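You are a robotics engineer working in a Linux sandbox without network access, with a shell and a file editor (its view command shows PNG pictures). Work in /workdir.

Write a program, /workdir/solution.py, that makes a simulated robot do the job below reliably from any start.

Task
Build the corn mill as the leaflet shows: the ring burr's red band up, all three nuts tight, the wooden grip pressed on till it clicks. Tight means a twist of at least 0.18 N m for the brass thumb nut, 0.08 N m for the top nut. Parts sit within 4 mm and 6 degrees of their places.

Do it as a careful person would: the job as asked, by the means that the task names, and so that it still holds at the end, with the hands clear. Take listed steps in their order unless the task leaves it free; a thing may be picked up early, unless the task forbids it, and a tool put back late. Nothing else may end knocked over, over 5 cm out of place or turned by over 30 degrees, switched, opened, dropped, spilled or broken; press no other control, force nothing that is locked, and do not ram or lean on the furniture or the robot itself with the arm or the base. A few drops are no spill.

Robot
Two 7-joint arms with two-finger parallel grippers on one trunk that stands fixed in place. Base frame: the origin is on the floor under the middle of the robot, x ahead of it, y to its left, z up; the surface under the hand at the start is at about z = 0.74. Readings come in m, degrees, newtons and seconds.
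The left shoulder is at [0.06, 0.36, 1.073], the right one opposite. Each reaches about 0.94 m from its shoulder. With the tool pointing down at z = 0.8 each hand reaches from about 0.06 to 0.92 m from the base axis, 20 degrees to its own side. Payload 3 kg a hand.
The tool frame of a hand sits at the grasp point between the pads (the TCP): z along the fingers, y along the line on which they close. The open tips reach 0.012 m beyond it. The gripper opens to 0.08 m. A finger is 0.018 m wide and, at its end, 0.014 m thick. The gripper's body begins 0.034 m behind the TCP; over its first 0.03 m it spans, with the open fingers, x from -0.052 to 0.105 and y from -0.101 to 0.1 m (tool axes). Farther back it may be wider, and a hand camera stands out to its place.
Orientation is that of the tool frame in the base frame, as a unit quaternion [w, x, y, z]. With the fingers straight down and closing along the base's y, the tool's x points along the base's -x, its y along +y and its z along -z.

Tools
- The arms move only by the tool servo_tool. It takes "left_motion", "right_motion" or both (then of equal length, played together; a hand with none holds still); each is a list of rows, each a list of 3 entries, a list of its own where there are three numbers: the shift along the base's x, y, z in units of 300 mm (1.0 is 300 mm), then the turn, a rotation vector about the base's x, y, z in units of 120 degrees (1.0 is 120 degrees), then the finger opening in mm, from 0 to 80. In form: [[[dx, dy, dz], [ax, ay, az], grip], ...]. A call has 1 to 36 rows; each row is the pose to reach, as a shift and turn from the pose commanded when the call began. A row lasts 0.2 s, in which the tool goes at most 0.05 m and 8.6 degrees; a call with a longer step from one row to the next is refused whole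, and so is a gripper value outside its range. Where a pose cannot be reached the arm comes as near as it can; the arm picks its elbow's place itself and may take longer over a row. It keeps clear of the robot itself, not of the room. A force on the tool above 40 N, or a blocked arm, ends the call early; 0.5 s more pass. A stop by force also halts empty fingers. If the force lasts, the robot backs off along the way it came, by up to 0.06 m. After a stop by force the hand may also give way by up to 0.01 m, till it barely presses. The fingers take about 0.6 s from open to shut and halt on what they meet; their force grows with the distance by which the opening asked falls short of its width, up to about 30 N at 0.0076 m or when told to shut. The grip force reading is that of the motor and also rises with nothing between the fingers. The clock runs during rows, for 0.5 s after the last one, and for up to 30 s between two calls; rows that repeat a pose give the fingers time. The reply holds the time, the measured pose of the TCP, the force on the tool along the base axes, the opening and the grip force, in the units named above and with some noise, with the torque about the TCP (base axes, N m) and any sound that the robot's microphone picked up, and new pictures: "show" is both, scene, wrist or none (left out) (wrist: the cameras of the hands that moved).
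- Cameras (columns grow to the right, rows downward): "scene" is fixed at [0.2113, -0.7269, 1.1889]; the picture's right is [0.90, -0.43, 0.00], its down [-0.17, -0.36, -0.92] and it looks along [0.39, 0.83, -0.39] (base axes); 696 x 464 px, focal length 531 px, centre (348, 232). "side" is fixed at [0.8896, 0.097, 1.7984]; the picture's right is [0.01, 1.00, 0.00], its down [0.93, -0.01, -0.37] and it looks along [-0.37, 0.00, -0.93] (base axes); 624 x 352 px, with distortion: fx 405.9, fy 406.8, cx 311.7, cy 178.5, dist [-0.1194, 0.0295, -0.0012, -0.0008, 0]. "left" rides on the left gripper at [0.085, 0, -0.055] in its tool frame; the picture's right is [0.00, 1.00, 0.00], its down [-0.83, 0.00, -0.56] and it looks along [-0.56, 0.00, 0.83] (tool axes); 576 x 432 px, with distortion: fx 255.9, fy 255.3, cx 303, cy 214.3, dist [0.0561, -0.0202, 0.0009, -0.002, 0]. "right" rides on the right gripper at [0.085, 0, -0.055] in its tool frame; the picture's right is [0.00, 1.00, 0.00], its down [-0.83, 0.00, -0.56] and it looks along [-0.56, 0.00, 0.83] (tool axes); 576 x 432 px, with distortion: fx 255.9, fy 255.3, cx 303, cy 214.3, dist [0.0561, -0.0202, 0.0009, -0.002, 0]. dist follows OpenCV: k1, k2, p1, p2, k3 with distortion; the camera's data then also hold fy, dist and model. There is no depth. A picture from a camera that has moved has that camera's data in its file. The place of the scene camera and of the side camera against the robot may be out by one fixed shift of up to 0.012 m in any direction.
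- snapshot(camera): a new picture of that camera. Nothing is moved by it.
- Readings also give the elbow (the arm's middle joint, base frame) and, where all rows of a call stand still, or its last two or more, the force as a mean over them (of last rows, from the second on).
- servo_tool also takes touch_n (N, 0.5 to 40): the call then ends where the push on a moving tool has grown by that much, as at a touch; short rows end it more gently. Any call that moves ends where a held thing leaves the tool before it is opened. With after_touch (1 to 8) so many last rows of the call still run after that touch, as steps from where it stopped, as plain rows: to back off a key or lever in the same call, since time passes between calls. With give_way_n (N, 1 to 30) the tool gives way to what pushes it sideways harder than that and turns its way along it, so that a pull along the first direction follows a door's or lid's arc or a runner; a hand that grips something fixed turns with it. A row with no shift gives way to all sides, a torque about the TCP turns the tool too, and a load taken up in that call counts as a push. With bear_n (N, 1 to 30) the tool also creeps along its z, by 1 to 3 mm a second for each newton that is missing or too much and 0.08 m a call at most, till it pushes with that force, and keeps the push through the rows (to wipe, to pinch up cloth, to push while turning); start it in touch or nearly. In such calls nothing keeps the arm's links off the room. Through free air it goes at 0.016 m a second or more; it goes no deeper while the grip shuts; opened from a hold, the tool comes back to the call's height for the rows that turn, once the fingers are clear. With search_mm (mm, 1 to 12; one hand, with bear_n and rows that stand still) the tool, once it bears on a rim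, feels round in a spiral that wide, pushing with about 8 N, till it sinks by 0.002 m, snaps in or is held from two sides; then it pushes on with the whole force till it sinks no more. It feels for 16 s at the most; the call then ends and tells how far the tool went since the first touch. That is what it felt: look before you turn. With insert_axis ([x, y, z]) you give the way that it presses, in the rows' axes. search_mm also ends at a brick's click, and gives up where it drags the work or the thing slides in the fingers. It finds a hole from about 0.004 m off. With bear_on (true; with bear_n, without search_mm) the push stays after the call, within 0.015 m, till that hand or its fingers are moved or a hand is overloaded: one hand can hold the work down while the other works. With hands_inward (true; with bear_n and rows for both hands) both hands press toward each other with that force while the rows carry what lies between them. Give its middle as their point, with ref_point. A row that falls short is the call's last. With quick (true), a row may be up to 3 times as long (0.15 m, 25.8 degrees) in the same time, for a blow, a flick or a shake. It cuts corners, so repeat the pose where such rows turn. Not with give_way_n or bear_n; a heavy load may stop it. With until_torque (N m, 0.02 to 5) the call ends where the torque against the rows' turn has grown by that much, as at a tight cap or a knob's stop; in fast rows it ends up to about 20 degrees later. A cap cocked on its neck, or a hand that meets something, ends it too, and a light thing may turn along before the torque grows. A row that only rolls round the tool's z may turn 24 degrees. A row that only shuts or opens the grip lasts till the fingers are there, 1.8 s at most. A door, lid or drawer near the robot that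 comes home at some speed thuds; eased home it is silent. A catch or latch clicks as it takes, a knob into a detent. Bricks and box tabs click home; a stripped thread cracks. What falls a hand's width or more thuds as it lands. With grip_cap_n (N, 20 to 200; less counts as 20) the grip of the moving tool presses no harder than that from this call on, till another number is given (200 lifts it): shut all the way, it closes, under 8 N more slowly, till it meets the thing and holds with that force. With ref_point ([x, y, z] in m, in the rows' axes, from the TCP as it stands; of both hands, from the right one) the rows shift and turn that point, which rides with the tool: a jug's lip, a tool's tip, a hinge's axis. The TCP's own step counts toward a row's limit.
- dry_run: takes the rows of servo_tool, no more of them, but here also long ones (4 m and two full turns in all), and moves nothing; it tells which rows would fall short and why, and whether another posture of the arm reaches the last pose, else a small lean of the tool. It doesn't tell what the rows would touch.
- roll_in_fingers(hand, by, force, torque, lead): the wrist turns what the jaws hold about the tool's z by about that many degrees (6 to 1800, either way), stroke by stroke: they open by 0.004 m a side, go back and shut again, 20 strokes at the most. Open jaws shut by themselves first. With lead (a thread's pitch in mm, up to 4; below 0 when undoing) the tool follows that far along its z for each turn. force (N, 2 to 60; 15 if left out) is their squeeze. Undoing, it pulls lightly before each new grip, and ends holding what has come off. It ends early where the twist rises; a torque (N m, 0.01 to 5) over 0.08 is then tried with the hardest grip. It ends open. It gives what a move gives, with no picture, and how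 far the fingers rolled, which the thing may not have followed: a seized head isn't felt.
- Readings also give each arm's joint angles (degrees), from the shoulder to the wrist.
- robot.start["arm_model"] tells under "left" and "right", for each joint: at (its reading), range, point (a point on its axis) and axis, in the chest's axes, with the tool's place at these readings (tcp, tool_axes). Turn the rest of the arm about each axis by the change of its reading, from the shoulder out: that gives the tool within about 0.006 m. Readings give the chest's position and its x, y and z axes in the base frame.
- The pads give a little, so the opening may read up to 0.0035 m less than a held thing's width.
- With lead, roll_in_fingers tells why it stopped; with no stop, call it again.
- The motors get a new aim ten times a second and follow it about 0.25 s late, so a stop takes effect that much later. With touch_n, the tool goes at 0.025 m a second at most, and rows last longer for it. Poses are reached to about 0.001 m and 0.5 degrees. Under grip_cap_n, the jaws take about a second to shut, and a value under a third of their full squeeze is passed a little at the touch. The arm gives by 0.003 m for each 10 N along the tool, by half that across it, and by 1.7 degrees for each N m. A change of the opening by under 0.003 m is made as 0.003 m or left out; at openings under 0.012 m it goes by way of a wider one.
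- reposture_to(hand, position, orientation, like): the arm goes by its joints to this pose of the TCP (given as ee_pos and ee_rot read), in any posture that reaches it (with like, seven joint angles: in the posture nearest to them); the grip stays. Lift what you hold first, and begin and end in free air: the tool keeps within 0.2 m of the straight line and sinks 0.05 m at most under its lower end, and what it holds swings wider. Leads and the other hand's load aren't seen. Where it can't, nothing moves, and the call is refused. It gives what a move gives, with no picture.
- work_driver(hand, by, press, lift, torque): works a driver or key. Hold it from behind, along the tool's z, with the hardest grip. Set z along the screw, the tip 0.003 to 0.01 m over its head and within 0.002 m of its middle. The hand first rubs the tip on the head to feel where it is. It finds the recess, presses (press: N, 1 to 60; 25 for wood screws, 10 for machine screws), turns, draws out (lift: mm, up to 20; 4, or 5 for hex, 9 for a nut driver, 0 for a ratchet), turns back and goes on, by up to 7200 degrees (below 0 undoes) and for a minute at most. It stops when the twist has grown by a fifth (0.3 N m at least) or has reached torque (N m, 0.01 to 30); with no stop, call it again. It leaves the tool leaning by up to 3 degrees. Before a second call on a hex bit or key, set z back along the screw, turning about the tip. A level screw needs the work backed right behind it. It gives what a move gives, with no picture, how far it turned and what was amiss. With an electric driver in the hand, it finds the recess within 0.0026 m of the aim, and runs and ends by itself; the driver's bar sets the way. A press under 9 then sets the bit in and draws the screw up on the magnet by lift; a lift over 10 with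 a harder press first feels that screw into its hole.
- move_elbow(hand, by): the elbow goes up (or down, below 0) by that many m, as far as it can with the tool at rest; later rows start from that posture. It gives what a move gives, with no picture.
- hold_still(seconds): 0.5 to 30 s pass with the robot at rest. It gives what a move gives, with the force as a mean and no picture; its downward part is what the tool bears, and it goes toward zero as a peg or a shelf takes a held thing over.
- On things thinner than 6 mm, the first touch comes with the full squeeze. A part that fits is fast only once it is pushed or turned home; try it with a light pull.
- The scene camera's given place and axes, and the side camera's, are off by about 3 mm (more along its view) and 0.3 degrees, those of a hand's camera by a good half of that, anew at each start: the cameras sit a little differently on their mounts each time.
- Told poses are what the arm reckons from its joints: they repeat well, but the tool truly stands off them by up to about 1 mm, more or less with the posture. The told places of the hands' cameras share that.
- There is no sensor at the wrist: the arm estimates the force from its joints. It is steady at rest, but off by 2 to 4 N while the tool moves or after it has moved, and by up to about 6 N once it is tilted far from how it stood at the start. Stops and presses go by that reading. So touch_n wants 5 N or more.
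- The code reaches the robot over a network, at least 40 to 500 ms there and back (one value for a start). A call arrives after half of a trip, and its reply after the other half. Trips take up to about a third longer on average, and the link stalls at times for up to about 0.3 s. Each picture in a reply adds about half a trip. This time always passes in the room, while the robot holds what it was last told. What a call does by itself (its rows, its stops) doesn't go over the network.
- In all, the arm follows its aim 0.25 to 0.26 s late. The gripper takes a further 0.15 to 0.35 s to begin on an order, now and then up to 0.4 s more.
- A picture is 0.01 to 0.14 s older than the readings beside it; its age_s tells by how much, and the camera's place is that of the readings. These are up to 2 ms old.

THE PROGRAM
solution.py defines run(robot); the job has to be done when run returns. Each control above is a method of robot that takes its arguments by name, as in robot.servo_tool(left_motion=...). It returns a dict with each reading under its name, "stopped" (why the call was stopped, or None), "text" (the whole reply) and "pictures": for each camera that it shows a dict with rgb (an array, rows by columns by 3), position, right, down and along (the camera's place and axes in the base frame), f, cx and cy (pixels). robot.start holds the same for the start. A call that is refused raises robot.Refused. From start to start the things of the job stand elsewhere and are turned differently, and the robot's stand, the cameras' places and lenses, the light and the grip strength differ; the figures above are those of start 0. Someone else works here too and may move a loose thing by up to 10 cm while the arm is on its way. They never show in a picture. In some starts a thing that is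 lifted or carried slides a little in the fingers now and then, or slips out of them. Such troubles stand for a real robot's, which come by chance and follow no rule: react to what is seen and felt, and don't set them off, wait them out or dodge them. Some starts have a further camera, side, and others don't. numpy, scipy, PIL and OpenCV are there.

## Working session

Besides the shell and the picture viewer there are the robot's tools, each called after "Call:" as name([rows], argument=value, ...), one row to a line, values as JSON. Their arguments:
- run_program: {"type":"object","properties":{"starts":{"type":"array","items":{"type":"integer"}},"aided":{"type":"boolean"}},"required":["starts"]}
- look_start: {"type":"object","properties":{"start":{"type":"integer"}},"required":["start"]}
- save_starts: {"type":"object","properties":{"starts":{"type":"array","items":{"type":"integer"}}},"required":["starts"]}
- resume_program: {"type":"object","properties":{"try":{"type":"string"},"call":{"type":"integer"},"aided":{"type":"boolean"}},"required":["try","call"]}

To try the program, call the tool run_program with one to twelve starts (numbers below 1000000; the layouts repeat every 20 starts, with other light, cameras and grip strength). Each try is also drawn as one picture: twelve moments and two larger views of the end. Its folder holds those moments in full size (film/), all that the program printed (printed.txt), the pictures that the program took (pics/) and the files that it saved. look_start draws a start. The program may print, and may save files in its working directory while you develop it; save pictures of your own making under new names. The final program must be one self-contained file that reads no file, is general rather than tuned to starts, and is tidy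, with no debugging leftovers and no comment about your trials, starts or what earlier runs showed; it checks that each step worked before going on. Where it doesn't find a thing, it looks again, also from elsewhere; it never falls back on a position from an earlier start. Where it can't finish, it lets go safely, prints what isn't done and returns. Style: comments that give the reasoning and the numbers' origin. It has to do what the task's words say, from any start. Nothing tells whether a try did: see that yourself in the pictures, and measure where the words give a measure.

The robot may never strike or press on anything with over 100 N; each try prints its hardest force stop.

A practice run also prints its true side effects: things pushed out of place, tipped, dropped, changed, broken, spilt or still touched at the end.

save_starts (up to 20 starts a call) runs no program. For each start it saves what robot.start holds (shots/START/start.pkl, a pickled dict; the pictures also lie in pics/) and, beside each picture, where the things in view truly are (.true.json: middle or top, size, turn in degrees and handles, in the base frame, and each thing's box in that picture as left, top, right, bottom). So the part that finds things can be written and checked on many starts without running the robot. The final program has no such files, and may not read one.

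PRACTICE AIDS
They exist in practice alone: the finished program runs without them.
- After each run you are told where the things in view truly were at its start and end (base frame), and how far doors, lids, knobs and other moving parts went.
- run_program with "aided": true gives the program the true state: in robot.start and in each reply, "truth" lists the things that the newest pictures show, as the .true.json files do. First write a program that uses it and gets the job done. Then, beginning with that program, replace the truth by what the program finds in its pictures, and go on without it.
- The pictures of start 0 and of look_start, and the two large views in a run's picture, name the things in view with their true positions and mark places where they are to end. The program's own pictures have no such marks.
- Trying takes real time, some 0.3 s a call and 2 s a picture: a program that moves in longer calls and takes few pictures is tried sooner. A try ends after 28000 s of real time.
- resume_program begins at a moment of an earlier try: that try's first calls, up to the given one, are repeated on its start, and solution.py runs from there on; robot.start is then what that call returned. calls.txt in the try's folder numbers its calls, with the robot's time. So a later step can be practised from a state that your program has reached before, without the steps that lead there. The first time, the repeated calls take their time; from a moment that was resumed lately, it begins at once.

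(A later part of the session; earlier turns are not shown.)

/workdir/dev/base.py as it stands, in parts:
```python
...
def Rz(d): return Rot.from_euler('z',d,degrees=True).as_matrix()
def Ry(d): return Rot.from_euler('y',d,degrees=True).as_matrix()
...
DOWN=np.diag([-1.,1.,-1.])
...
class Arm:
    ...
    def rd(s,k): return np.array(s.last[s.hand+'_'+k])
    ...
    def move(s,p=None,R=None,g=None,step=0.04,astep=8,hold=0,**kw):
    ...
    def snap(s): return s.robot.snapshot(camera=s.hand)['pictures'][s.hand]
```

View /workdir/v/leaf0.png

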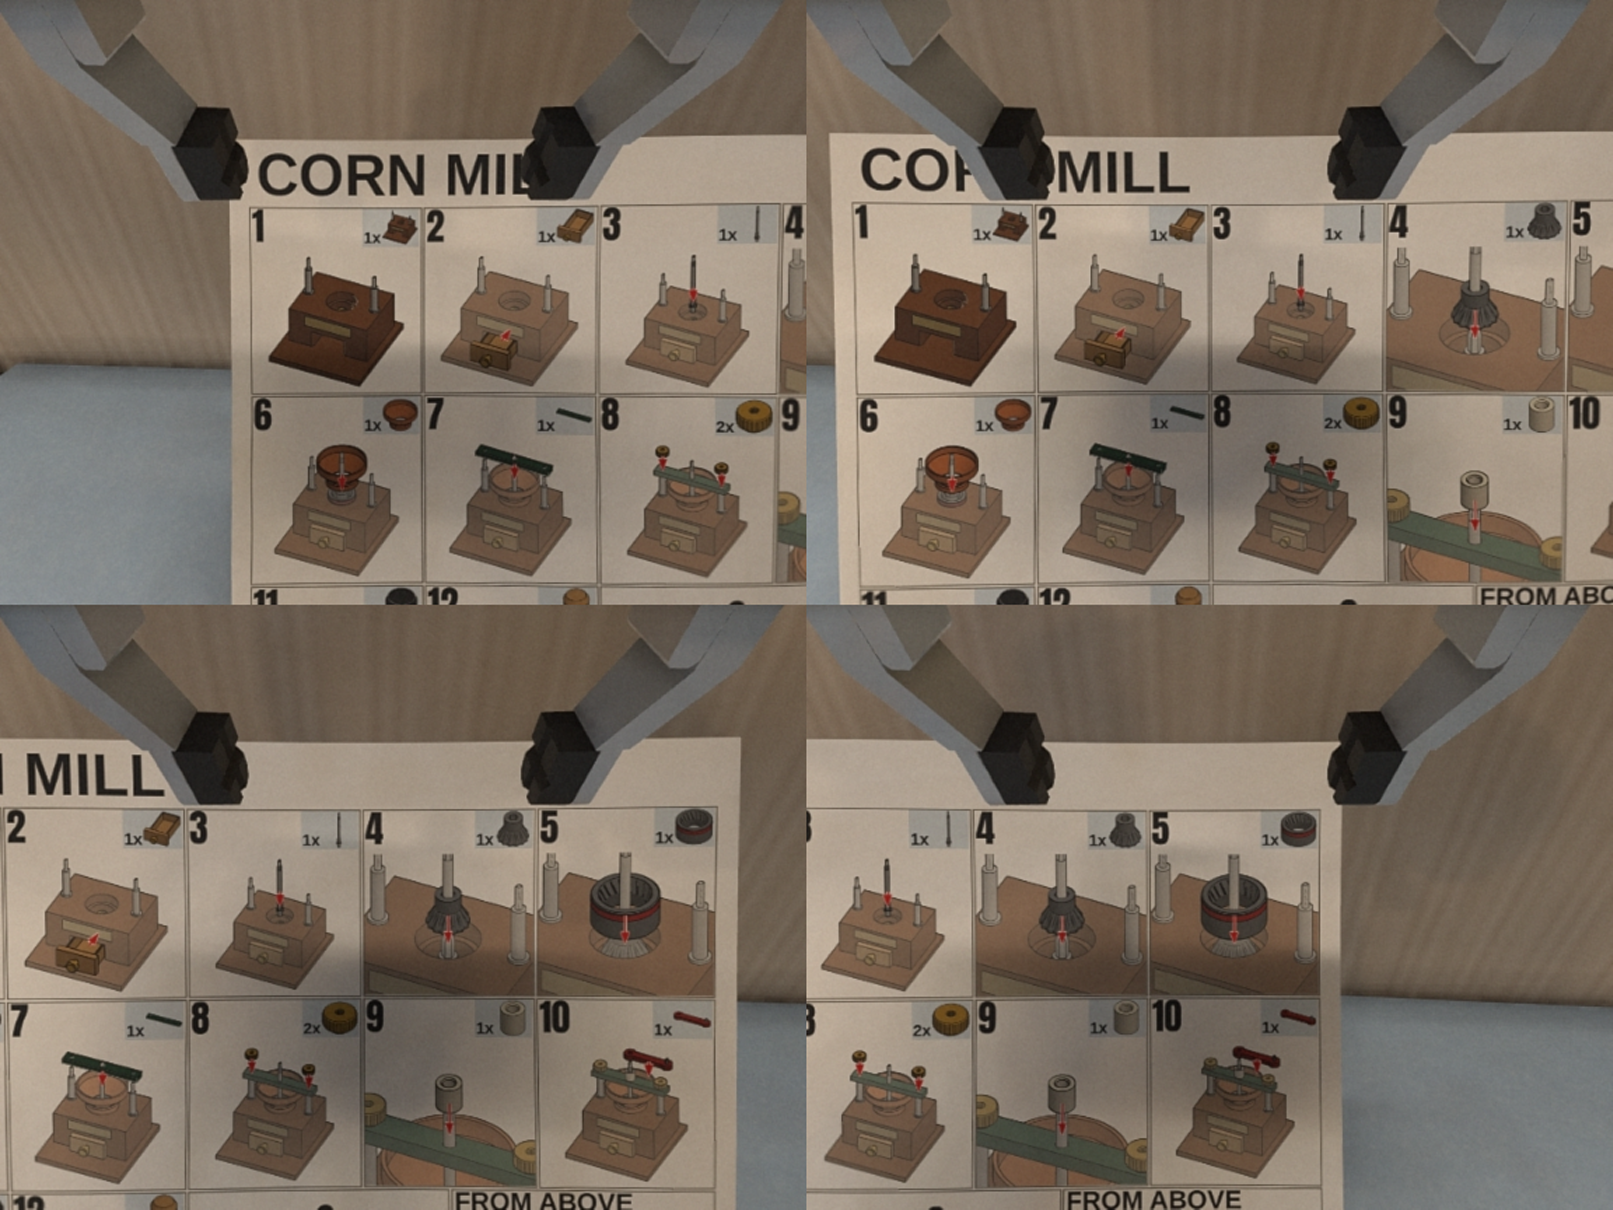

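View /workdir/v/leaf2.png

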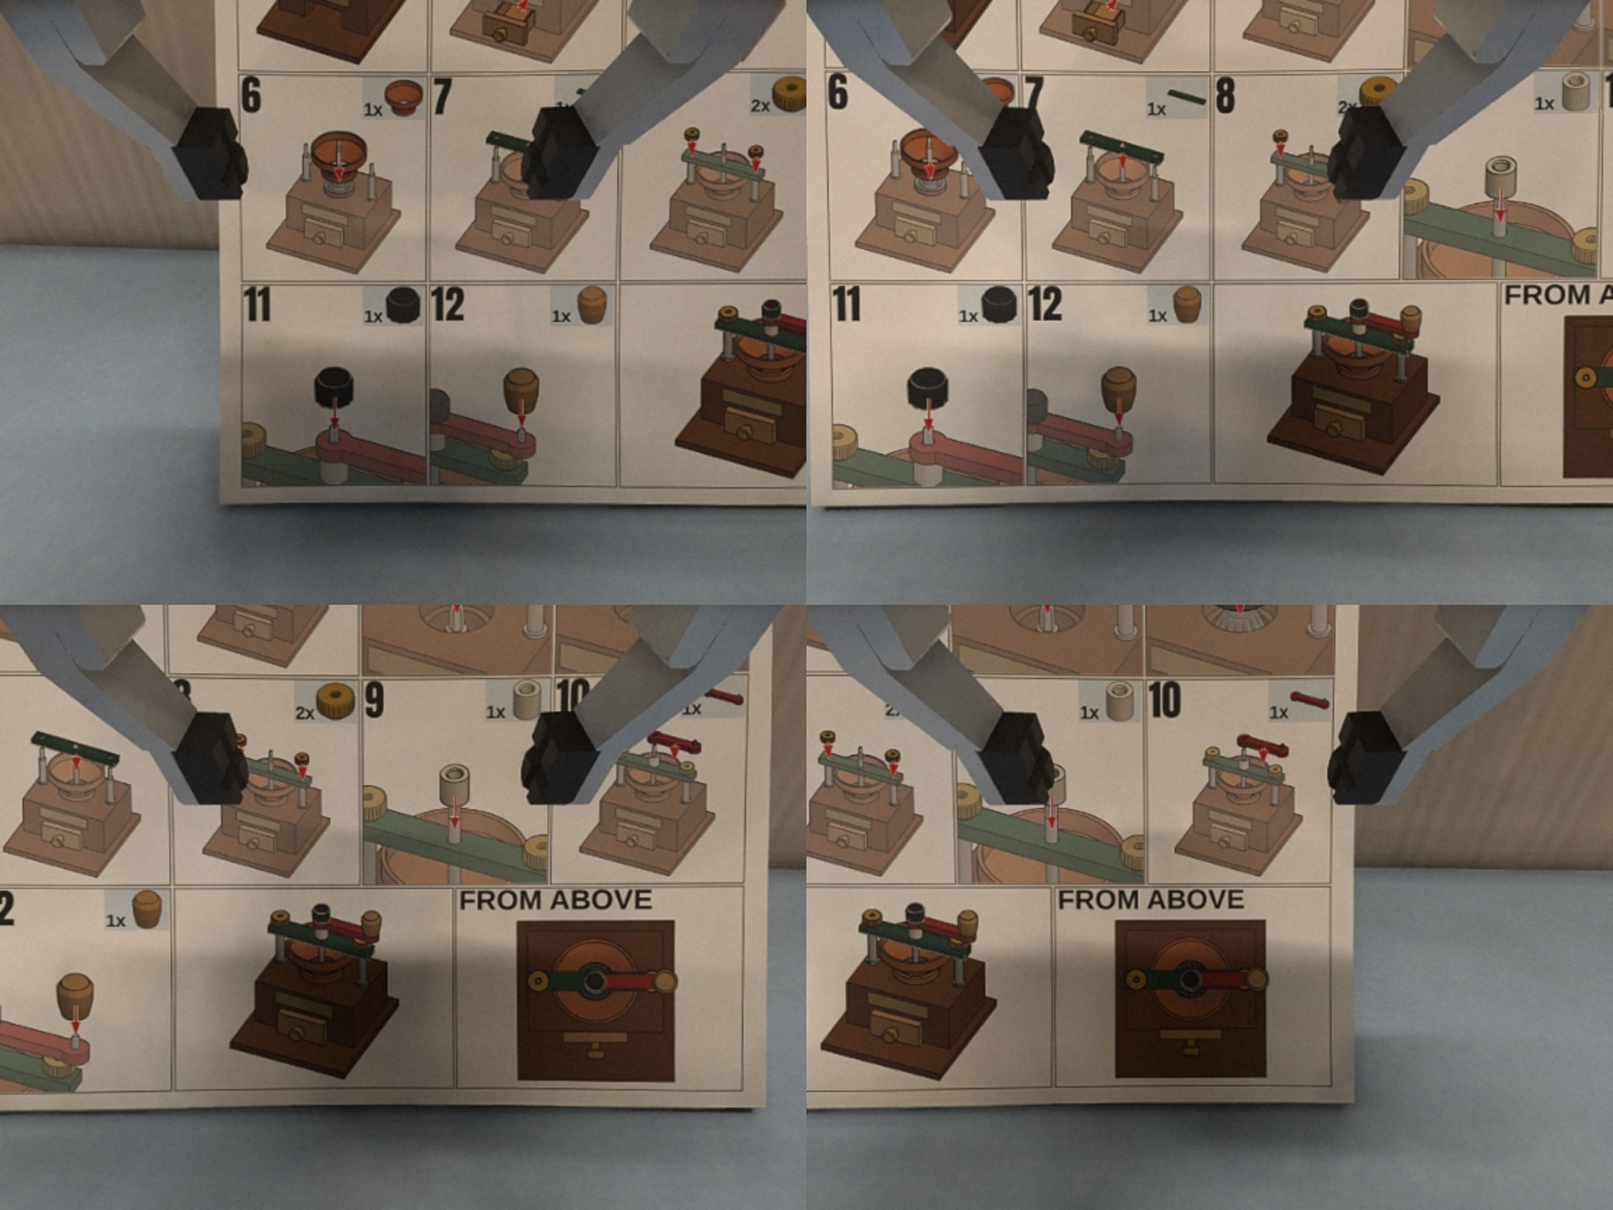

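```bash
cd /workdir; cat >> dev/base.py <<'EOF'
CAM=np.array([0.085,0,-0.055]); AL=np.array([-0.56,0,0.83]); AL=AL/np.linalg.norm(AL)
def view_pose(tgt,dist,yaw,pitch):
    """pitch: tool tilt; 0 = straight down (camera 34 deg off vertical), +34 = camera vertical"""
    R=Rz(yaw)@Ry(pitch)@DOWN
    return np.array(tgt)-R@AL*dist-R@CAM,R
def truth(r):
    T={}
    for t in r['truth']:
        T.setdefault(t['name'],[]).append(t)
    return T
class Log:
    def __init__(s): s.d=[]
    def add(s,tag,arm,pic=None):
        pic=pic or arm.snap()
        s.d.append(dict(tag=tag,pic=pic,p=arm.rd('ee_pos'),q=arm.rd('ee_rot'),w=arm.rd('gripper_width'),hand=arm.hand))
    def save(s,f='log.pkl'): pickle.dump(s.d,open(f,'wb'))
EOF
cat dev/base.py > solution.py; cat >> solution.py <<'EOF'
def run(robot):
    T=truth(robot.start); log=Log()
    L=Arm(robot,'left'); Rr=Arm(robot,'right')
    Rr.move([0.4,-0.45,1.1])
    def look(A,tag,tgt,dist,yaw,pitch,up=1.0):
        p,R=view_pose(tgt,dist,yaw,pitch)
        if up:
            A.move([A.p[0],A.p[1],max(up,A.p[2])]); A.move([p[0],p[1],max(up,p[2])],R)
        A.move(p,R); log.add(tag,A)
    c=lambda n,i=0: np.array(T[n][i]['centre'])
    b=c('mill body')+[0.02,0,0]
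    look(L,'body',[b[0],b[1],0.83],0.2,0,0)
    look(L,'body',[b[0],b[1],0.83],0.2,0,30)
    look(L,'body',[b[0],b[1],0.83],0.15,0,34,0)
    look(L,'body',[b[0]-0.05,b[1],0.80],0.2,0,-25)
    look(L,'body',[b[0],b[1],0.83],0.22,-90,0)
    for n in ['meal drawer','cone burr','ring burr','copper hopper']:
        d=0.16 if n in('meal drawer','copper hopper') else 0.125
        look(L,n,c(n),d,0,0)
        look(L,n,c(n),d-0.02,0,32,0)
        look(L,n,c(n),d+0.02,-60,-25)
    s=c('spindle')
    look(L,'spindle',s,0.2,-60,-25)
    look(L,'spindle',[s[0],s[1],0.88],0.125,-60,-25,0)
    look(L,'spindle',[s[0],s[1],0.88],0.125,-60,0,0)
    look(L,'spindle',[s[0],s[1],0.88],0.1,-60,34,0)
    L.move([0.4,0.45,1.1],DOWN)
    for n,i in [('bridge',0),('crank',0),('spacer',0),('brass thumb nut',0),('top nut',0),('wooden grip',0)]:
        d=0.125
        look(Rr,n,c(n,i),d,0,0)
        look(Rr,n,c(n,i),d-0.03,0,32,0)
        look(Rr,n,c(n,i),d+0.02,60,-25)
    log.save()
EOF
python3 - <<'EOF'
import json,glob
for s in (0,2,7,9,13,15):
    th={}
    for f in glob.glob('/workdir/shots/%d/pics/*.true.json'%s):
        for t in json.load(open(f))['things']: th[(t['name'],tuple(t['centre'][:2]))]=t['yaw']
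    print(s,th)
EOF
```

```text
0 {('mill body', (0.555, 0.115)): 174.0, ('meal drawer', (0.473, 0.332)): -72.0, ('spindle', (0.64, 0.309)): -86.0, ('cone burr', (0.687, 0.221)): -90.0, ('ring burr', (0.667, 0.418)): -93.0, ('copper hopper', (0.506, 0.472)): 157.0, ('bridge', (0.735, -0.196)): 172.0, ('spacer', (0.716, -0.02)): 178.0, ('crank', (0.677, -0.281)): -18.0, ('brass thumb nut', (0.64, -0.114)): -38.0, ('brass thumb nut', (0.403, 0.014)): -115.0, ('top nut', (0.533, -0.339)): 128.0, ('wooden grip', (0.514, -0.11)): -75.0, ('peg block', (0.64, 0.309)): -86.0, ('mill leaflet', (0.875, 0.091)): -89.0}
2 {('mill body', (0.406, -0.009)): -91.0, ('meal drawer', (0.339, 0.179)): -71.0, ('spindle', (0.496, 0.136)): -97.0, ('cone burr', (0.504, 0.263)): 67.0, ('ring burr', (0.56, 0.339)): -98.0, ('copper hopper', (0.379, 0.322)): 179.0, ('bridge', (0.57, -0.27)): -148.0, ('spacer', (0.231, -0.155)): -178.0, ('crank', (0.392, -0.173)): -179.0, ('brass thumb nut', (0.454, -0.264)): 28.0, ('brass thumb nut', (0.242, -0.05)): -37.0, ('top nut', (0.283, -0.285)): 64.0, ('wooden grip', (0.385, -0.237)): 137.0, ('peg block', (0.496, 0.136)): -97.0, ('mill leaflet', (0.715, 0.036)): -108.0}
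7 {('mill body', (0.494, 0.071)): 1.0, ('meal drawer', (0.566, 0.345)): 90.0, ('spindle', (0.461, 0.219)): -96.0, ('cone burr', (0.632, 0.254)): -106.0, ('ring burr', (0.683, 0.414)): 103.0, ('copper hopper', (0.389, 0.402)): 144.0, ('bridge', (0.632, -0.154)): -50.0, ('spacer', (0.473, -0.385)): -130.0, ('crank', (0.508, -0.249)): -97.0, ('brass thumb nut', (0.331, -0.049)): -38.0, ('brass thumb nut', (0.635, 0.068)): 164.0, ('top nut', (0.499, -0.163)): -41.0, ('wooden grip', (0.443, -0.057)): -1.0, ('peg block', (0.461, 0.219)): -96.0, ('mill leaflet', (0.873, 0.085)): -91.0}
9 {('mill body', (0.47, 0.047)): 177.0, ('meal drawer', (0.28, 0.145)): -28.0, ('spindle', (0.419, 0.217)): -69.0, ('cone burr', (0.412, 0.38)): 106.0, ('ring burr', (0.594, 0.215)): 92.0, ('copper hopper', (0.286, 0.385)): 136.0, ('bridge', (0.47, -0.228)): 14.0, ('spacer', (0.251, -0.141)): -58.0, ('crank', (0.634, -0.247)): -104.0, ('brass thumb nut', (0.561, -0.139)): 40.0, ('brass thumb nut', (0.51, -0.105)): -56.0, ('top nut', (0.371, -0.31)): 20.0, ('wooden grip', (0.371, -0.409)): 28.0, ('peg block', (0.419, 0.217)): -69.0, ('mill leaflet', (0.759, 0.042)): -91.0}
13 {('mill body', (0.529, -0.036)): -108.0, ('meal drawer', (0.518, 0.176)): -68.0, ('spindle', (0.682, 0.155)): -113.0, ('cone burr', (0.7, 0.072)): -159.0, ('ring burr', (0.738, 0.256)): -87.0, ('copper hopper', (0.549, 0.311)): -73.0, ('bridge', (0.71, -0.065)): 69.0, ('spacer', (0.606, -0.185)): 77.0, ('crank', (0.589, -0.309)): -117.0, ('brass thumb nut', (0.415, -0.292)): -21.0, ('brass thumb nut', (0.543, -0.185)): 136.0, ('top nut', (0.457, -0.189)): -147.0, ('wooden grip', (0.604, -0.407)): -65.0, ('peg block', (0.682, 0.155)): -113.0}
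15 {('mill body', (0.529, 0.069)): -93.0, ('meal drawer', (0.374, 0.249)): -88.0, ('spindle', (0.505, 0.216)): -102.0, ('cone burr', (0.767, 0.289)): -79.0, ('ring burr', (0.674, 0.159)): 89.0, ('copper hopper', (0.565, 0.371)): 114.0, ('bridge', (0.579, -0.286)): -118.0, ('spacer', (0.357, 0.132)): 31.0, ('crank', (0.506, -0.114)): 143.0, ('brass thumb nut', (0.375, -0.124)): 161.0, ('brass thumb nut', (0.467, -0.219)): -87.0, ('top nut', (0.37, 0.043)): -67.0, ('wooden grip', (0.683, -0.163)): -142.0, ('peg block', (0.505, 0.216)): -102.0, ('mill leaflet', (0.847, -0.033)): -90.0}
```

```bash
cd /workdir; sed -i 's/d-0.03,0,32,0/d-0.01,0,32,0/; s/d-0.02,0,32,0/d-0.01,0,32,0/; s/0.1,-60,34,0/0.1,-60,30,0/; s/0.15,0,34,0/0.19,0,34,0/' solution.py; sed -i "s/('brass thumb nut',0)/('brass thumb nut',1)/" solution.py
```

```text
(no output)
```

Call:
run_program(starts=[4], aided=true)

```text
start 4: the program ran to its end; ended at 182 s after 130 calls; force stops 1, the hardest at 40 N; side effects: none; picture: runs/003_start4/film.png
truly, at the start (base frame, m): mill body middle [0.458, 0.06, 0.82], turned -95.0 degrees; meal drawer middle [0.343, 0.338, 0.758], turned 85.0 degrees; spindle middle [0.539, 0.212, 0.818], turned -85.0 degrees; cone burr middle [0.454, 0.342, 0.754], turned 160.0 degrees; ring burr middle [0.591, 0.431, 0.754], turned -126.0 degrees; copper hopper middle [0.376, 0.498, 0.765], turned 122.0 degrees; bridge middle [0.677, -0.204, 0.746], turned -71.0 degrees; spacer middle [0.567, -0.157, 0.75], turned -114.0 degrees; crank middle [0.449, -0.181, 0.751], turned 88.0 degrees; brass thumb nut middle [0.278, 0.017, 0.747], turned -8.0 degrees; brass thumb nut middle [0.275, 0.114, 0.747], turned -51.0 degrees; top nut middle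 [0.293, -0.182, 0.75], turned -19.0 degrees; wooden grip middle [0.575, -0.096, 0.756], turned -176.0 degrees; peg block middle [0.539, 0.212, 0.75], turned -85.0 degrees; mill leaflet middle [0.745, 0.149, 0.873], turned -84.0 degrees
truly, at the end (base frame, m): mill body middle [0.458, 0.06, 0.82], turned -95.0 degrees; meal drawer middle [0.343, 0.338, 0.758], turned 85.0 degrees; spindle middle [0.539, 0.212, 0.818], turned -85.0 degrees; cone burr middle [0.454, 0.342, 0.754], turned 160.0 degrees; ring burr middle [0.591, 0.431, 0.754], turned -126.0 degrees; copper hopper middle [0.376, 0.498, 0.765], turned 122.0 degrees; bridge middle [0.677, -0.204, 0.746], turned -71.0 degrees; spacer middle [0.567, -0.157, 0.75], turned -114.0 degrees; crank middle [0.449, -0.181, 0.751], turned 88.0 degrees; brass thumb nut middle [0.278, 0.017, 0.747], turned -8.0 degrees; brass thumb nut middle [0.275, 0.114, 0.747], turned -51.0 degrees; top nut middle [0.293, -0.182, 0.75], turned -19.0 degrees; wooden grip middle [0.575, -0.096, 0.756], turned -176.0 degrees; mill leaflet middle [0.745, 0.149, 0.873], turned -84.0 degrees; peg block middle [0.539, 0.212, 0.75], turned -85.0 degrees
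stopped stopped in row 3 (right hand): the force on the tool passed its limit at 40 N (the readings are from after the stop); the commanded pose is now the measured one
```

```bash
cd /workdir; cat > dev/mont.py <<'EOF'
import pickle,sys,cv2,numpy as np
def mont(ims,cols,fn,labels=None):
    h=max(i.shape[0] for i in ims); w=max(i.shape[1] for i in ims)
    out=np.zeros((h*((len(ims)+cols-1)//cols),w*cols,3),np.uint8)
    for k,i in enumerate(ims):
        i=i.copy()
        if labels: cv2.putText(i,str(labels[k]),(3,14),0,0.5,(255,255,0),1)
        out[h*(k//cols):h*(k//cols)+i.shape[0],w*(k%cols):w*(k%cols)+i.shape[1]]=i
    cv2.imwrite(fn,out[...,::-1])
def crop(rgb,cx,cy,r,z,rot=False,gain=1):
    M=np.array([[z,0,-z*(cx-r)+ (z-1)/2],[0,z,-z*(cy-r)+(z-1)/2]],float)
    o=cv2.warpAffine(rgb,M,(int(2*r*z),int(2*r*z)),flags=cv2.INTER_CUBIC)
    o=np.clip(o*float(gain),0,255).astype(np.uint8)
    return cv2.rotate(o,cv2.ROTATE_180) if rot else o
EOF
python3 -c "
import sys; sys.path.insert(0,'dev')
from mont import *
d=pickle.load(open('runs/003_start4/log.pkl','rb'))
print([(i,e['tag']) for i,e in enumerate(d)])
mont([crop(e['pic']['rgb'],303,214,190,1.5,True,1.3) for e in d[:5]]+[crop(d[2]['pic']['rgb'],303,214,57,5,True,1.6)],3,'v/a.png')
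mont([crop(e['pic']['rgb'],303,214,r,200/r,True,1.2) for e,r in zip(d[5:17],[130]*3+[55]*3+[75]*3+[110]*3)],3,'v/b.png')
"
```

```text
[(0, 'body'), (1, 'body'), (2, 'body'), (3, 'body'), (4, 'body'), (5, 'meal drawer'), (6, 'meal drawer'), (7, 'meal drawer'), (8, 'cone burr'), (9, 'cone burr'), (10, 'cone burr'), (11, 'ring burr'), (12, 'ring burr'), (13, 'ring burr'), (14, 'copper hopper'), (15, 'copper hopper'), (16, 'copper hopper'), (17, 'spindle'), (18, 'spindle'), (19, 'spindle'), (20, 'spindle'), (21, 'bridge'), (22, 'bridge'), (23, 'bridge'), (24, 'crank'), (25, 'crank'), (26, 'crank'), (27, 'spacer'), (28, 'spacer'), (29, 'spacer'), (30, 'brass thumb nut'), (31, 'brass thumb nut'), (32, 'brass thumb nut'), (33, 'top nut'), (34, 'top nut'), (35, 'top nut'), (36, 'wooden grip'), (37, 'wooden grip'), (38, 'wooden grip')]
```

View /workdir/v/a.png

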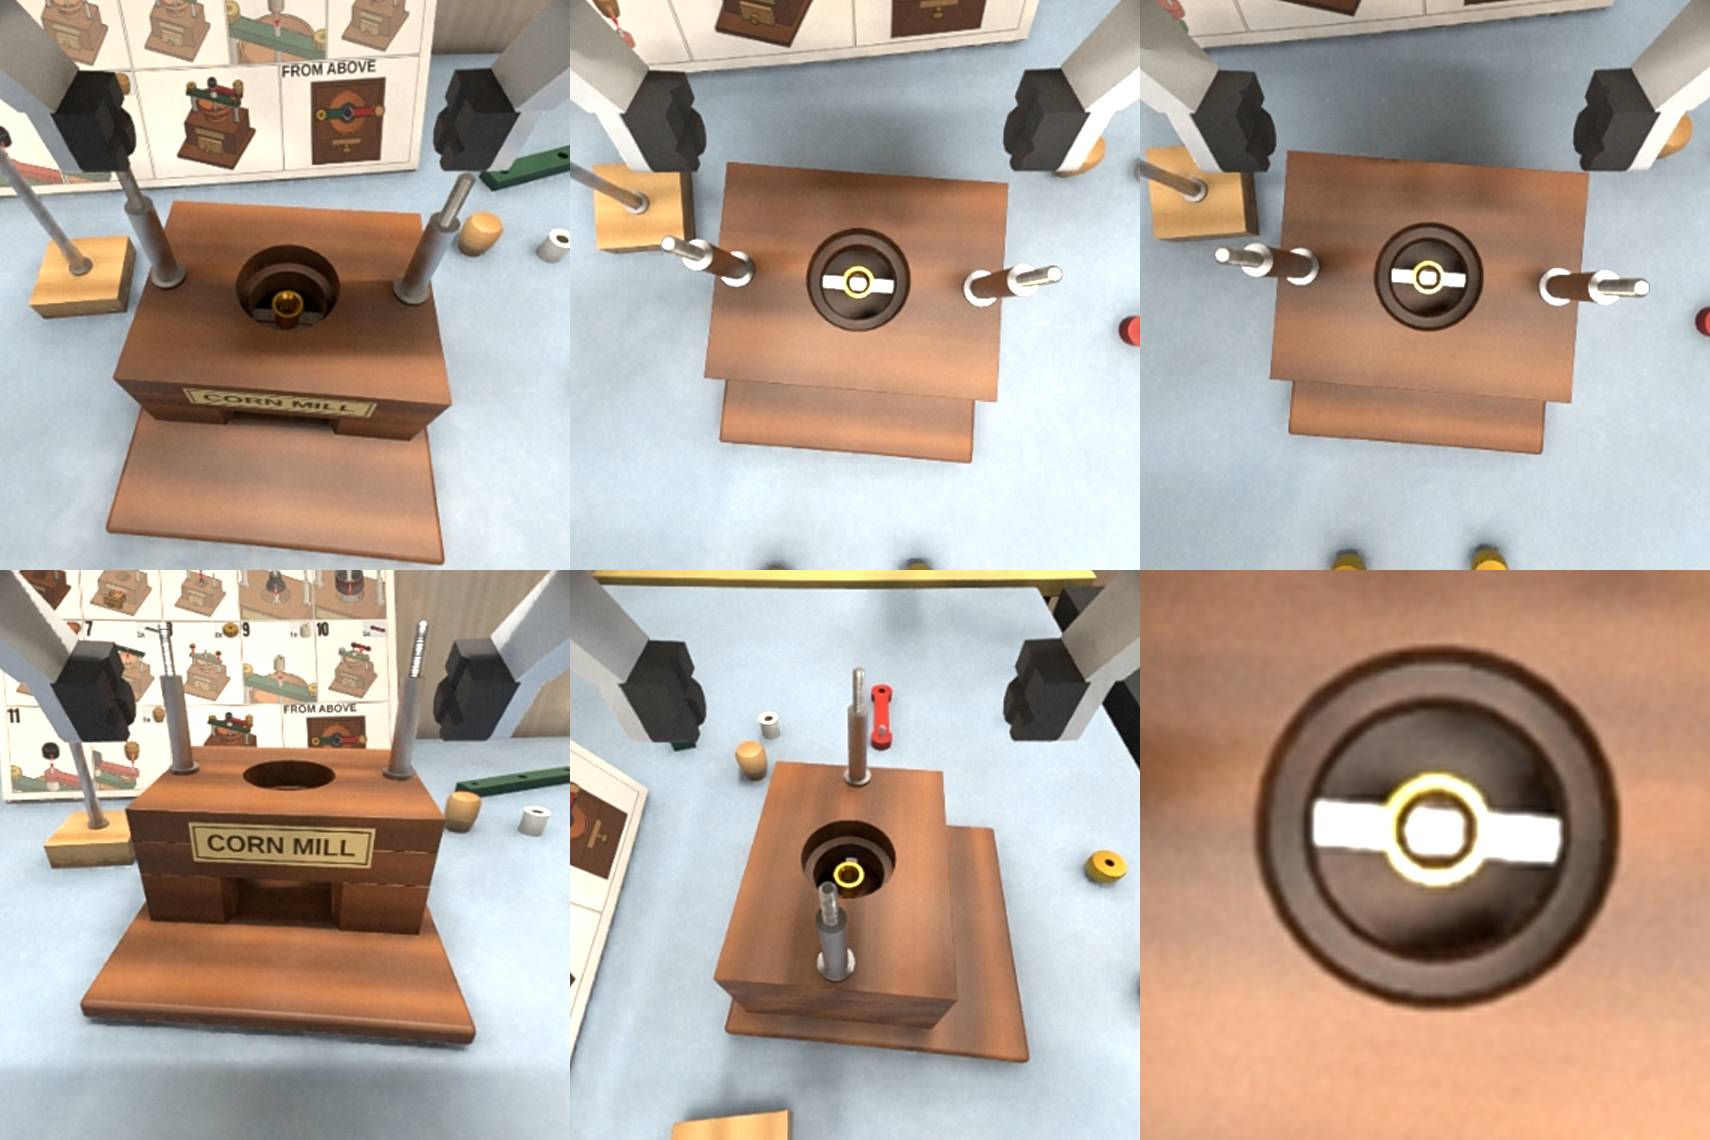

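View /workdir/v/b.png

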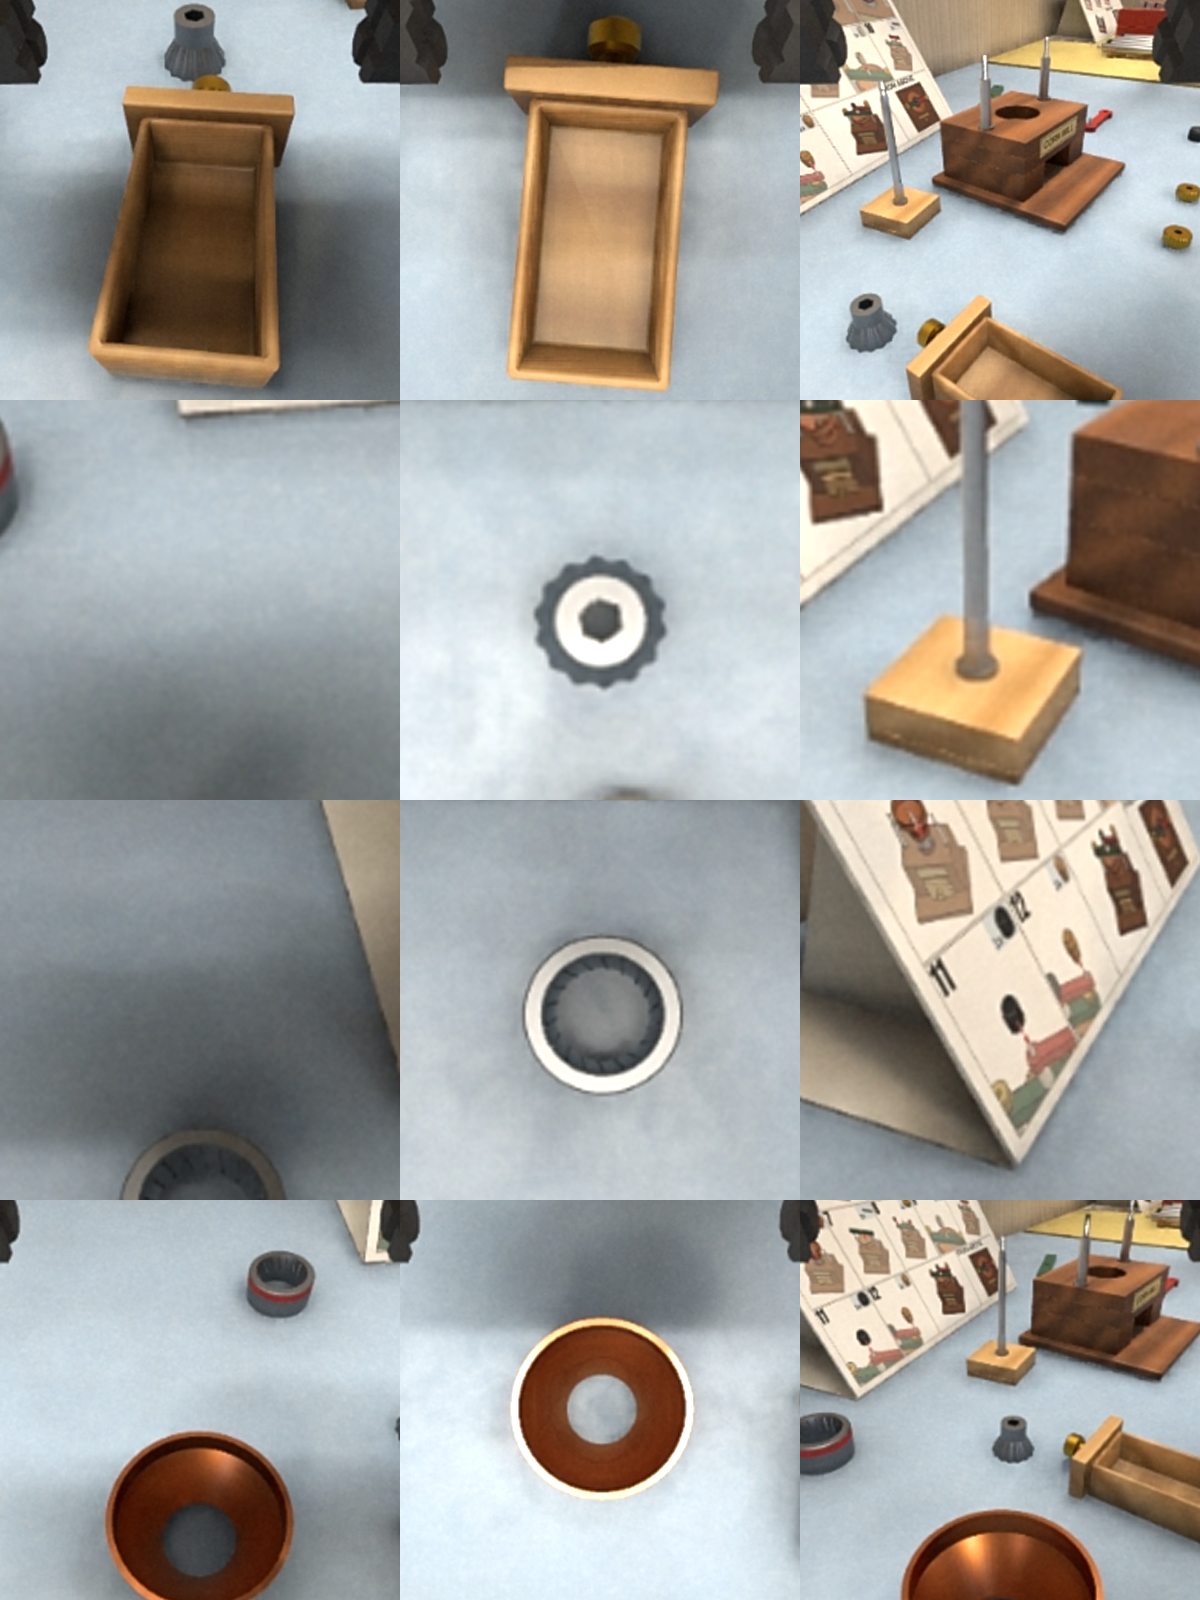

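```bash
cd /workdir; python3 -c "
import sys; sys.path.insert(0,'dev')
from mont import *
d=pickle.load(open('runs/003_start4/log.pkl','rb'))
for i,e in enumerate(d): print(i,e['tag'],e['p'],e['q'],e['pic']['position'],e['pic']['along'],e['pic']['age_s'])
"; head -30 runs/003_start4/calls.txt
```

```text
0 body [0.4508 0.0598 0.9414] [0.    0.001 1.    0.   ] [0.3643 0.0604 0.9956] [ 0.5623 -0.0018 -0.827 ] 0.044
1 body [0.5098 0.0601 0.9395] [-0.257 -0.001  0.966  0.001] [0.4621 0.0604 1.0289] [ 0.0768  0.0012 -0.9971] 0.033
2 body [0.5171 0.0602 0.9278] [-0.293  0.     0.956  0.   ] [0.4761 0.0607 1.0201] [ 3.2e-03  1.0e-04 -1.0e+00] 0.031
3 body [0.3567 0.0608 0.8893] [0.218 0.    0.976 0.   ] [0.2546 0.0608 0.9022] [ 0.8611 -0.0022 -0.5084] 0.023
4 body [0.4777 0.0986 0.958 ] [-0.001  0.706  0.708 -0.001] [0.4759 0.1838 1.0124] [-0.001  -0.5622 -0.827 ] 0.033
5 meal drawer [0.3382 0.3383 0.8359] [-0.001 -0.001  1.    -0.003] [0.252  0.3385 0.8904] [ 0.5616 -0.0049 -0.8274] 0.045
6 meal drawer [0.3805 0.3383 0.8167] [-0.278  0.002  0.961  0.001] [0.3367 0.3392 0.9073] [ 0.0357 -0.0017 -0.9994] 0.045
7 meal drawer [0.3173 0.3853 0.9671] [ 0.187  0.489  0.845 -0.108] [0.2654 0.4725 0.9803] [ 0.4272 -0.7455 -0.5115] 0.032
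8 cone burr [0.4697 0.3425 0.9326] [-0.001  0.     1.    -0.003] [0.3834 0.3431 0.9869] [ 0.562  -0.0054 -0.8271] 0.045
9 cone burr [0.494  0.3424 0.9076] [-0.275  0.001  0.961 -0.003] [0.4499 0.3433 0.9986] [ 0.0391 -0.0064 -0.9992] 0.055
10 cone burr [0.443  0.3636 0.9457] [ 0.188  0.489  0.845 -0.111] [0.3913 0.4514 0.9582] [ 0.427  -0.7479 -0.5083] 0.022
11 ring burr [0.607  0.4321 0.9329] [ 0.    -0.001  1.    -0.003] [0.5207 0.4326 0.9872] [ 0.5636 -0.004  -0.8261] 0.022
12 ring burr [0.631  0.432  0.9074] [-0.275  0.     0.962 -0.002] [0.586  0.4324 0.9983] [ 0.0419 -0.0036 -0.9991] 0.039
13 ring burr [0.5796 0.4529 0.9455] [ 0.185  0.489  0.845 -0.11 ] [0.5284 0.5401 0.9587] [ 0.426  -0.7452 -0.5129] 0.024
14 copper hopper [0.372  0.498  0.9736] [ 0.    -0.001  1.    -0.003] [0.2855 0.4991 1.0277] [ 0.5636 -0.0041 -0.8261] 0.047
15 copper hopper [0.4146 0.4989 0.9534] [-0.276 -0.003  0.961  0.   ] [0.3701 0.499  1.0439] [ 3.980e-02  8.000e-04 -9.992e-01] 0.023
16 copper hopper [0.3503 0.5453 0.9741] [ 0.188  0.488  0.845 -0.112] [0.2989 0.633  0.9865] [ 0.4279 -0.7482 -0.5071] 0.046
17 spindle [0.5043 0.2744 1.0373] [ 0.188  0.488  0.845 -0.111] [0.4528 0.3619 1.0499] [ 0.4279 -0.7476 -0.5079] 0.025
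18 spindle [0.5365 0.2181 1.0603] [ 0.185  0.487  0.846 -0.11 ] [0.4849 0.3051 1.0735] [ 0.4274 -0.746  -0.5107] 0.034
19 spindle [0.5479 0.1995 1.0583] [-0.002  0.499  0.867  0.   ] [0.5039 0.2733 1.1129] [ 0.2785 -0.4862 -0.8282] 0.04
20 spindle [0.5598 0.1786 1.0199] [-0.226  0.481  0.837  0.127] [0.5352 0.2192 1.1094] [ 0.0331 -0.065  -0.9973] 0.047
21 bridge [ 0.6925 -0.2036  0.795 ] [0. 0. 1. 0.] [ 0.6071 -0.2036  0.8495] [ 5.623e-01 -7.000e-04 -8.269e-01] 0.021
22 bridge [ 0.7155 -0.204   0.7686] [-0.274 -0.002  0.962  0.001] [ 0.672  -0.2043  0.8603] [ 0.0439  0.0016 -0.9991] 0.048
23 bridge [ 0.6652 -0.2242  0.8071] [ 0.186 -0.488  0.845  0.109] [ 0.6149 -0.3112  0.8204] [ 0.4297  0.7424 -0.514 ] 0.05
24 crank [ 0.4639 -0.181   0.7995] [-0.002 -0.001  1.     0.   ] [ 0.3791 -0.1811  0.8549] [ 0.5597 -0.001  -0.8287] 0.05
25 crank [ 0.4874 -0.1811  0.7739] [-0.276  0.     0.961  0.002] [ 0.4443 -0.181   0.8658] [ 0.0397  0.0018 -0.9992] 0.03
26 crank [ 0.4369 -0.2018  0.8112] [ 0.187 -0.489  0.845  0.107] [ 0.3868 -0.2888  0.825 ] [ 0.4303  0.7414 -0.5149] 0.041
27 spacer [ 0.5819 -0.1562  0.7987] [ 0.001  0.     1.    -0.002] [ 0.4967 -0.1564  0.8533] [ 0.564  -0.0037 -0.8258] 0.038
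28 spacer [ 0.6051 -0.1562  0.7739] [-0.274 -0.003  0.962  0.001] [ 0.5622 -0.1571  0.8651] [ 0.0425  0.0013 -0.9991] 0.031
29 spacer [ 0.555  -0.1775  0.8105] [ 0.188 -0.487  0.846  0.108] [ 0.5049 -0.2646  0.8243] [ 0.4312  0.7422 -0.5131] 0.039
30 brass thumb nut [0.3631 0.034  0.7957] [ 0.055 -0.142  0.988  0.032] [0.2764 0.0064 0.8401] [ 0.6198  0.2182 -0.7538] 0.035
31 brass thumb nut [0.3725 0.0331 0.7857] [-0.043 -0.139  0.988  0.042] [0.2963 0.0056 0.8465] [ 0.4597  0.2138 -0.8619] 0.034
32 brass thumb nut [0.2805 0.0835 0.808 ] [ 0.15  -0.435  0.882  0.099] [0.2221 0.004  0.8294] [ 0.4734  0.6659 -0.5765] 0.047
33 top nut [ 0.3258 -0.1912  0.7992] [-0.039  0.065  0.997 -0.003] [ 0.2457 -0.1796  0.8605] [ 0.4925 -0.0752 -0.8671] 0.036
34 top nut [ 0.3494 -0.1907  0.7735] [-0.31   0.06   0.949 -0.023] [ 0.3146 -0.18    0.8671] [-0.0396 -0.0767 -0.9963] 0.035
35 top nut [ 0.3027 -0.2105  1.0003] [ 0.115 -0.402  0.904  0.091] [ 0.24   -0.2846  1.0291] [ 0.4782  0.6077 -0.634 ] 0.049
36 wooden grip [ 0.6119 -0.1048  0.9944] [-0.071  0.105  0.992 -0.002] [ 0.5373 -0.0873  1.0609] [ 0.4265 -0.1107 -0.8977] 0.026
37 wooden grip [ 0.6341 -0.1042  0.9701] [-0.329  0.102  0.938 -0.03 ] [ 0.6038 -0.0873  1.0652] [-0.0862 -0.1111 -0.9901] 0.042
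38 wooden grip [ 0.5833 -0.1255  0.8046] [ 0.125 -0.4    0.903  0.1  ] [ 0.5201 -0.2002  0.8314] [ 0.4879  0.6213 -0.6131] 0.022
1 2.1 s servo_tool
2 3.0 s servo_tool
3 4.9 s servo_tool
4 6.0 s servo_tool
5 6.1 s snapshot
6 7.2 s servo_tool
7 9.4 s servo_tool
8 11.2 s servo_tool
9 11.3 s snapshot
10 12.2 s servo_tool
11 12.3 s snapshot
12 13.4 s servo_tool
13 15.9 s servo_tool
14 17.2 s servo_tool
15 17.4 s snapshot
16 18.8 s servo_tool
17 21.8 s servo_tool
18 22.8 s servo_tool
19 22.9 s snapshot
20 24.1 s servo_tool
21 27.1 s servo_tool
22 30.2 s servo_tool
23 30.4 s snapshot
24 31.9 s servo_tool
25 32.0 s snapshot
26 33.7 s servo_tool
27 36.7 s servo_tool
28 37.9 s servo_tool
29 38.0 s snapshot
30 39.7 s servo_tool
```

```bash
cd /workdir; cat > dev/cam.py <<'EOF'
import numpy as np, cv2
def K(p): return np.array([[p['f'],0,p['cx']],[0,p.get('fy',p['f']),p['cy']],[0,0,1.]])
def RR(p):
    R=np.array([p['right'],p['down'],p['along']],float); u,_,v=np.linalg.svd(R); return u@v
def proj(p,X):
    X=np.atleast_2d(X); c=(X-p['position'])@RR(p).T
    x,y=c[:,0]/c[:,2],c[:,1]/c[:,2]
    k1,k2,p1,p2,k3=p.get('dist',np.zeros(5)); r2=x*x+y*y; k=1+k1*r2+k2*r2**2+k3*r2**3
    return np.c_[p['f']*(x*k+2*p1*x*y+p2*(r2+2*x*x))+p['cx'],p.get('fy',p['f'])*(y*k+p1*(r2+2*y*y)+2*p2*x*y)+p['cy']]
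def ray(p,uv):
    n=cv2.undistortPoints(np.array(uv,float).reshape(-1,1,2),K(p),np.array(p.get('dist',np.zeros(5)),float)).reshape(-1,2)
    return np.c_[n,np.ones(len(n))]@RR(p)
def onz(p,uv,z):
    d=ray(p,uv); return p['position']+d*((z-p['position'][2])/d[:,2])[:,None]
def planeview(p,o,ex,ey,w,h,res):
    """o centre, ex image right, ey image up"""
    u,v=np.meshgrid((np.arange(int(w/res))+.5)*res-w/2,h/2-(np.arange(int(h/res))+.5)*res)
    X=np.array(o)+u[...,None]*np.array(ex)+v[...,None]*np.array(ey)
    m=proj(p,X.reshape(-1,3)).reshape(u.shape+(2,)).astype(np.float32)
    return cv2.remap(p['rgb'],m[...,0],m[...,1],cv2.INTER_CUBIC)
def grid(im,w,h,res,step=0.01,col=(0,255,255)):
    im=im.copy(); H,W=im.shape[:2]
    for k in range(-40,41):
        x=int(round((w/2+k*step)/res)); y=int(round((h/2-k*step)/res))
        if 0<=x<W: im[::4,x]=col; cv2.putText(im,'%d'%round(k*step*1000),(x+1,H-3),0,0.33,col,1)
        if 0<=y<H: im[y,::4]=col; cv2.putText(im,'%d'%round(k*step*1000),(1,y-2),0,0.33,col,1)
    return im
EOF
python3 -c "
import sys; sys.path.insert(0,'dev')
from mont import *
from cam import *
d=pickle.load(open('runs/003_start4/log.pkl','rb'))
C={'bridge':([0.677,-0.204,0.746],170),'crank':([0.449,-0.181,0.751],120),'spacer':([0.567,-0.157,0.75],40),'brass thumb nut':([0.275, 0.114, 0.747],45),'top nut':([0.293,-0.182,0.75],45),'wooden grip':([0.575,-0.096,0.756],50)}
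ims=[]
for i in [21,22,23,24,25,26,27,28,29,32,33,34,38]:
    e=d[i]; c,r=C[e['tag']]; u=proj(e['pic'],c)[0]; ims.append(crop(e['pic']['rgb'],u[0],u[1],r,200/r,True,1.2))
for i,z in[(18,.88),(19,.88),(20,.885)]:
    e=d[i]; u=proj(e['pic'],[0.539,0.212,z])[0]; ims.append(crop(e['pic']['rgb'],u[0],u[1],25,8,True,1.2))
mont(ims,4,'v/b.png')
"
```

```text
(no output)
```

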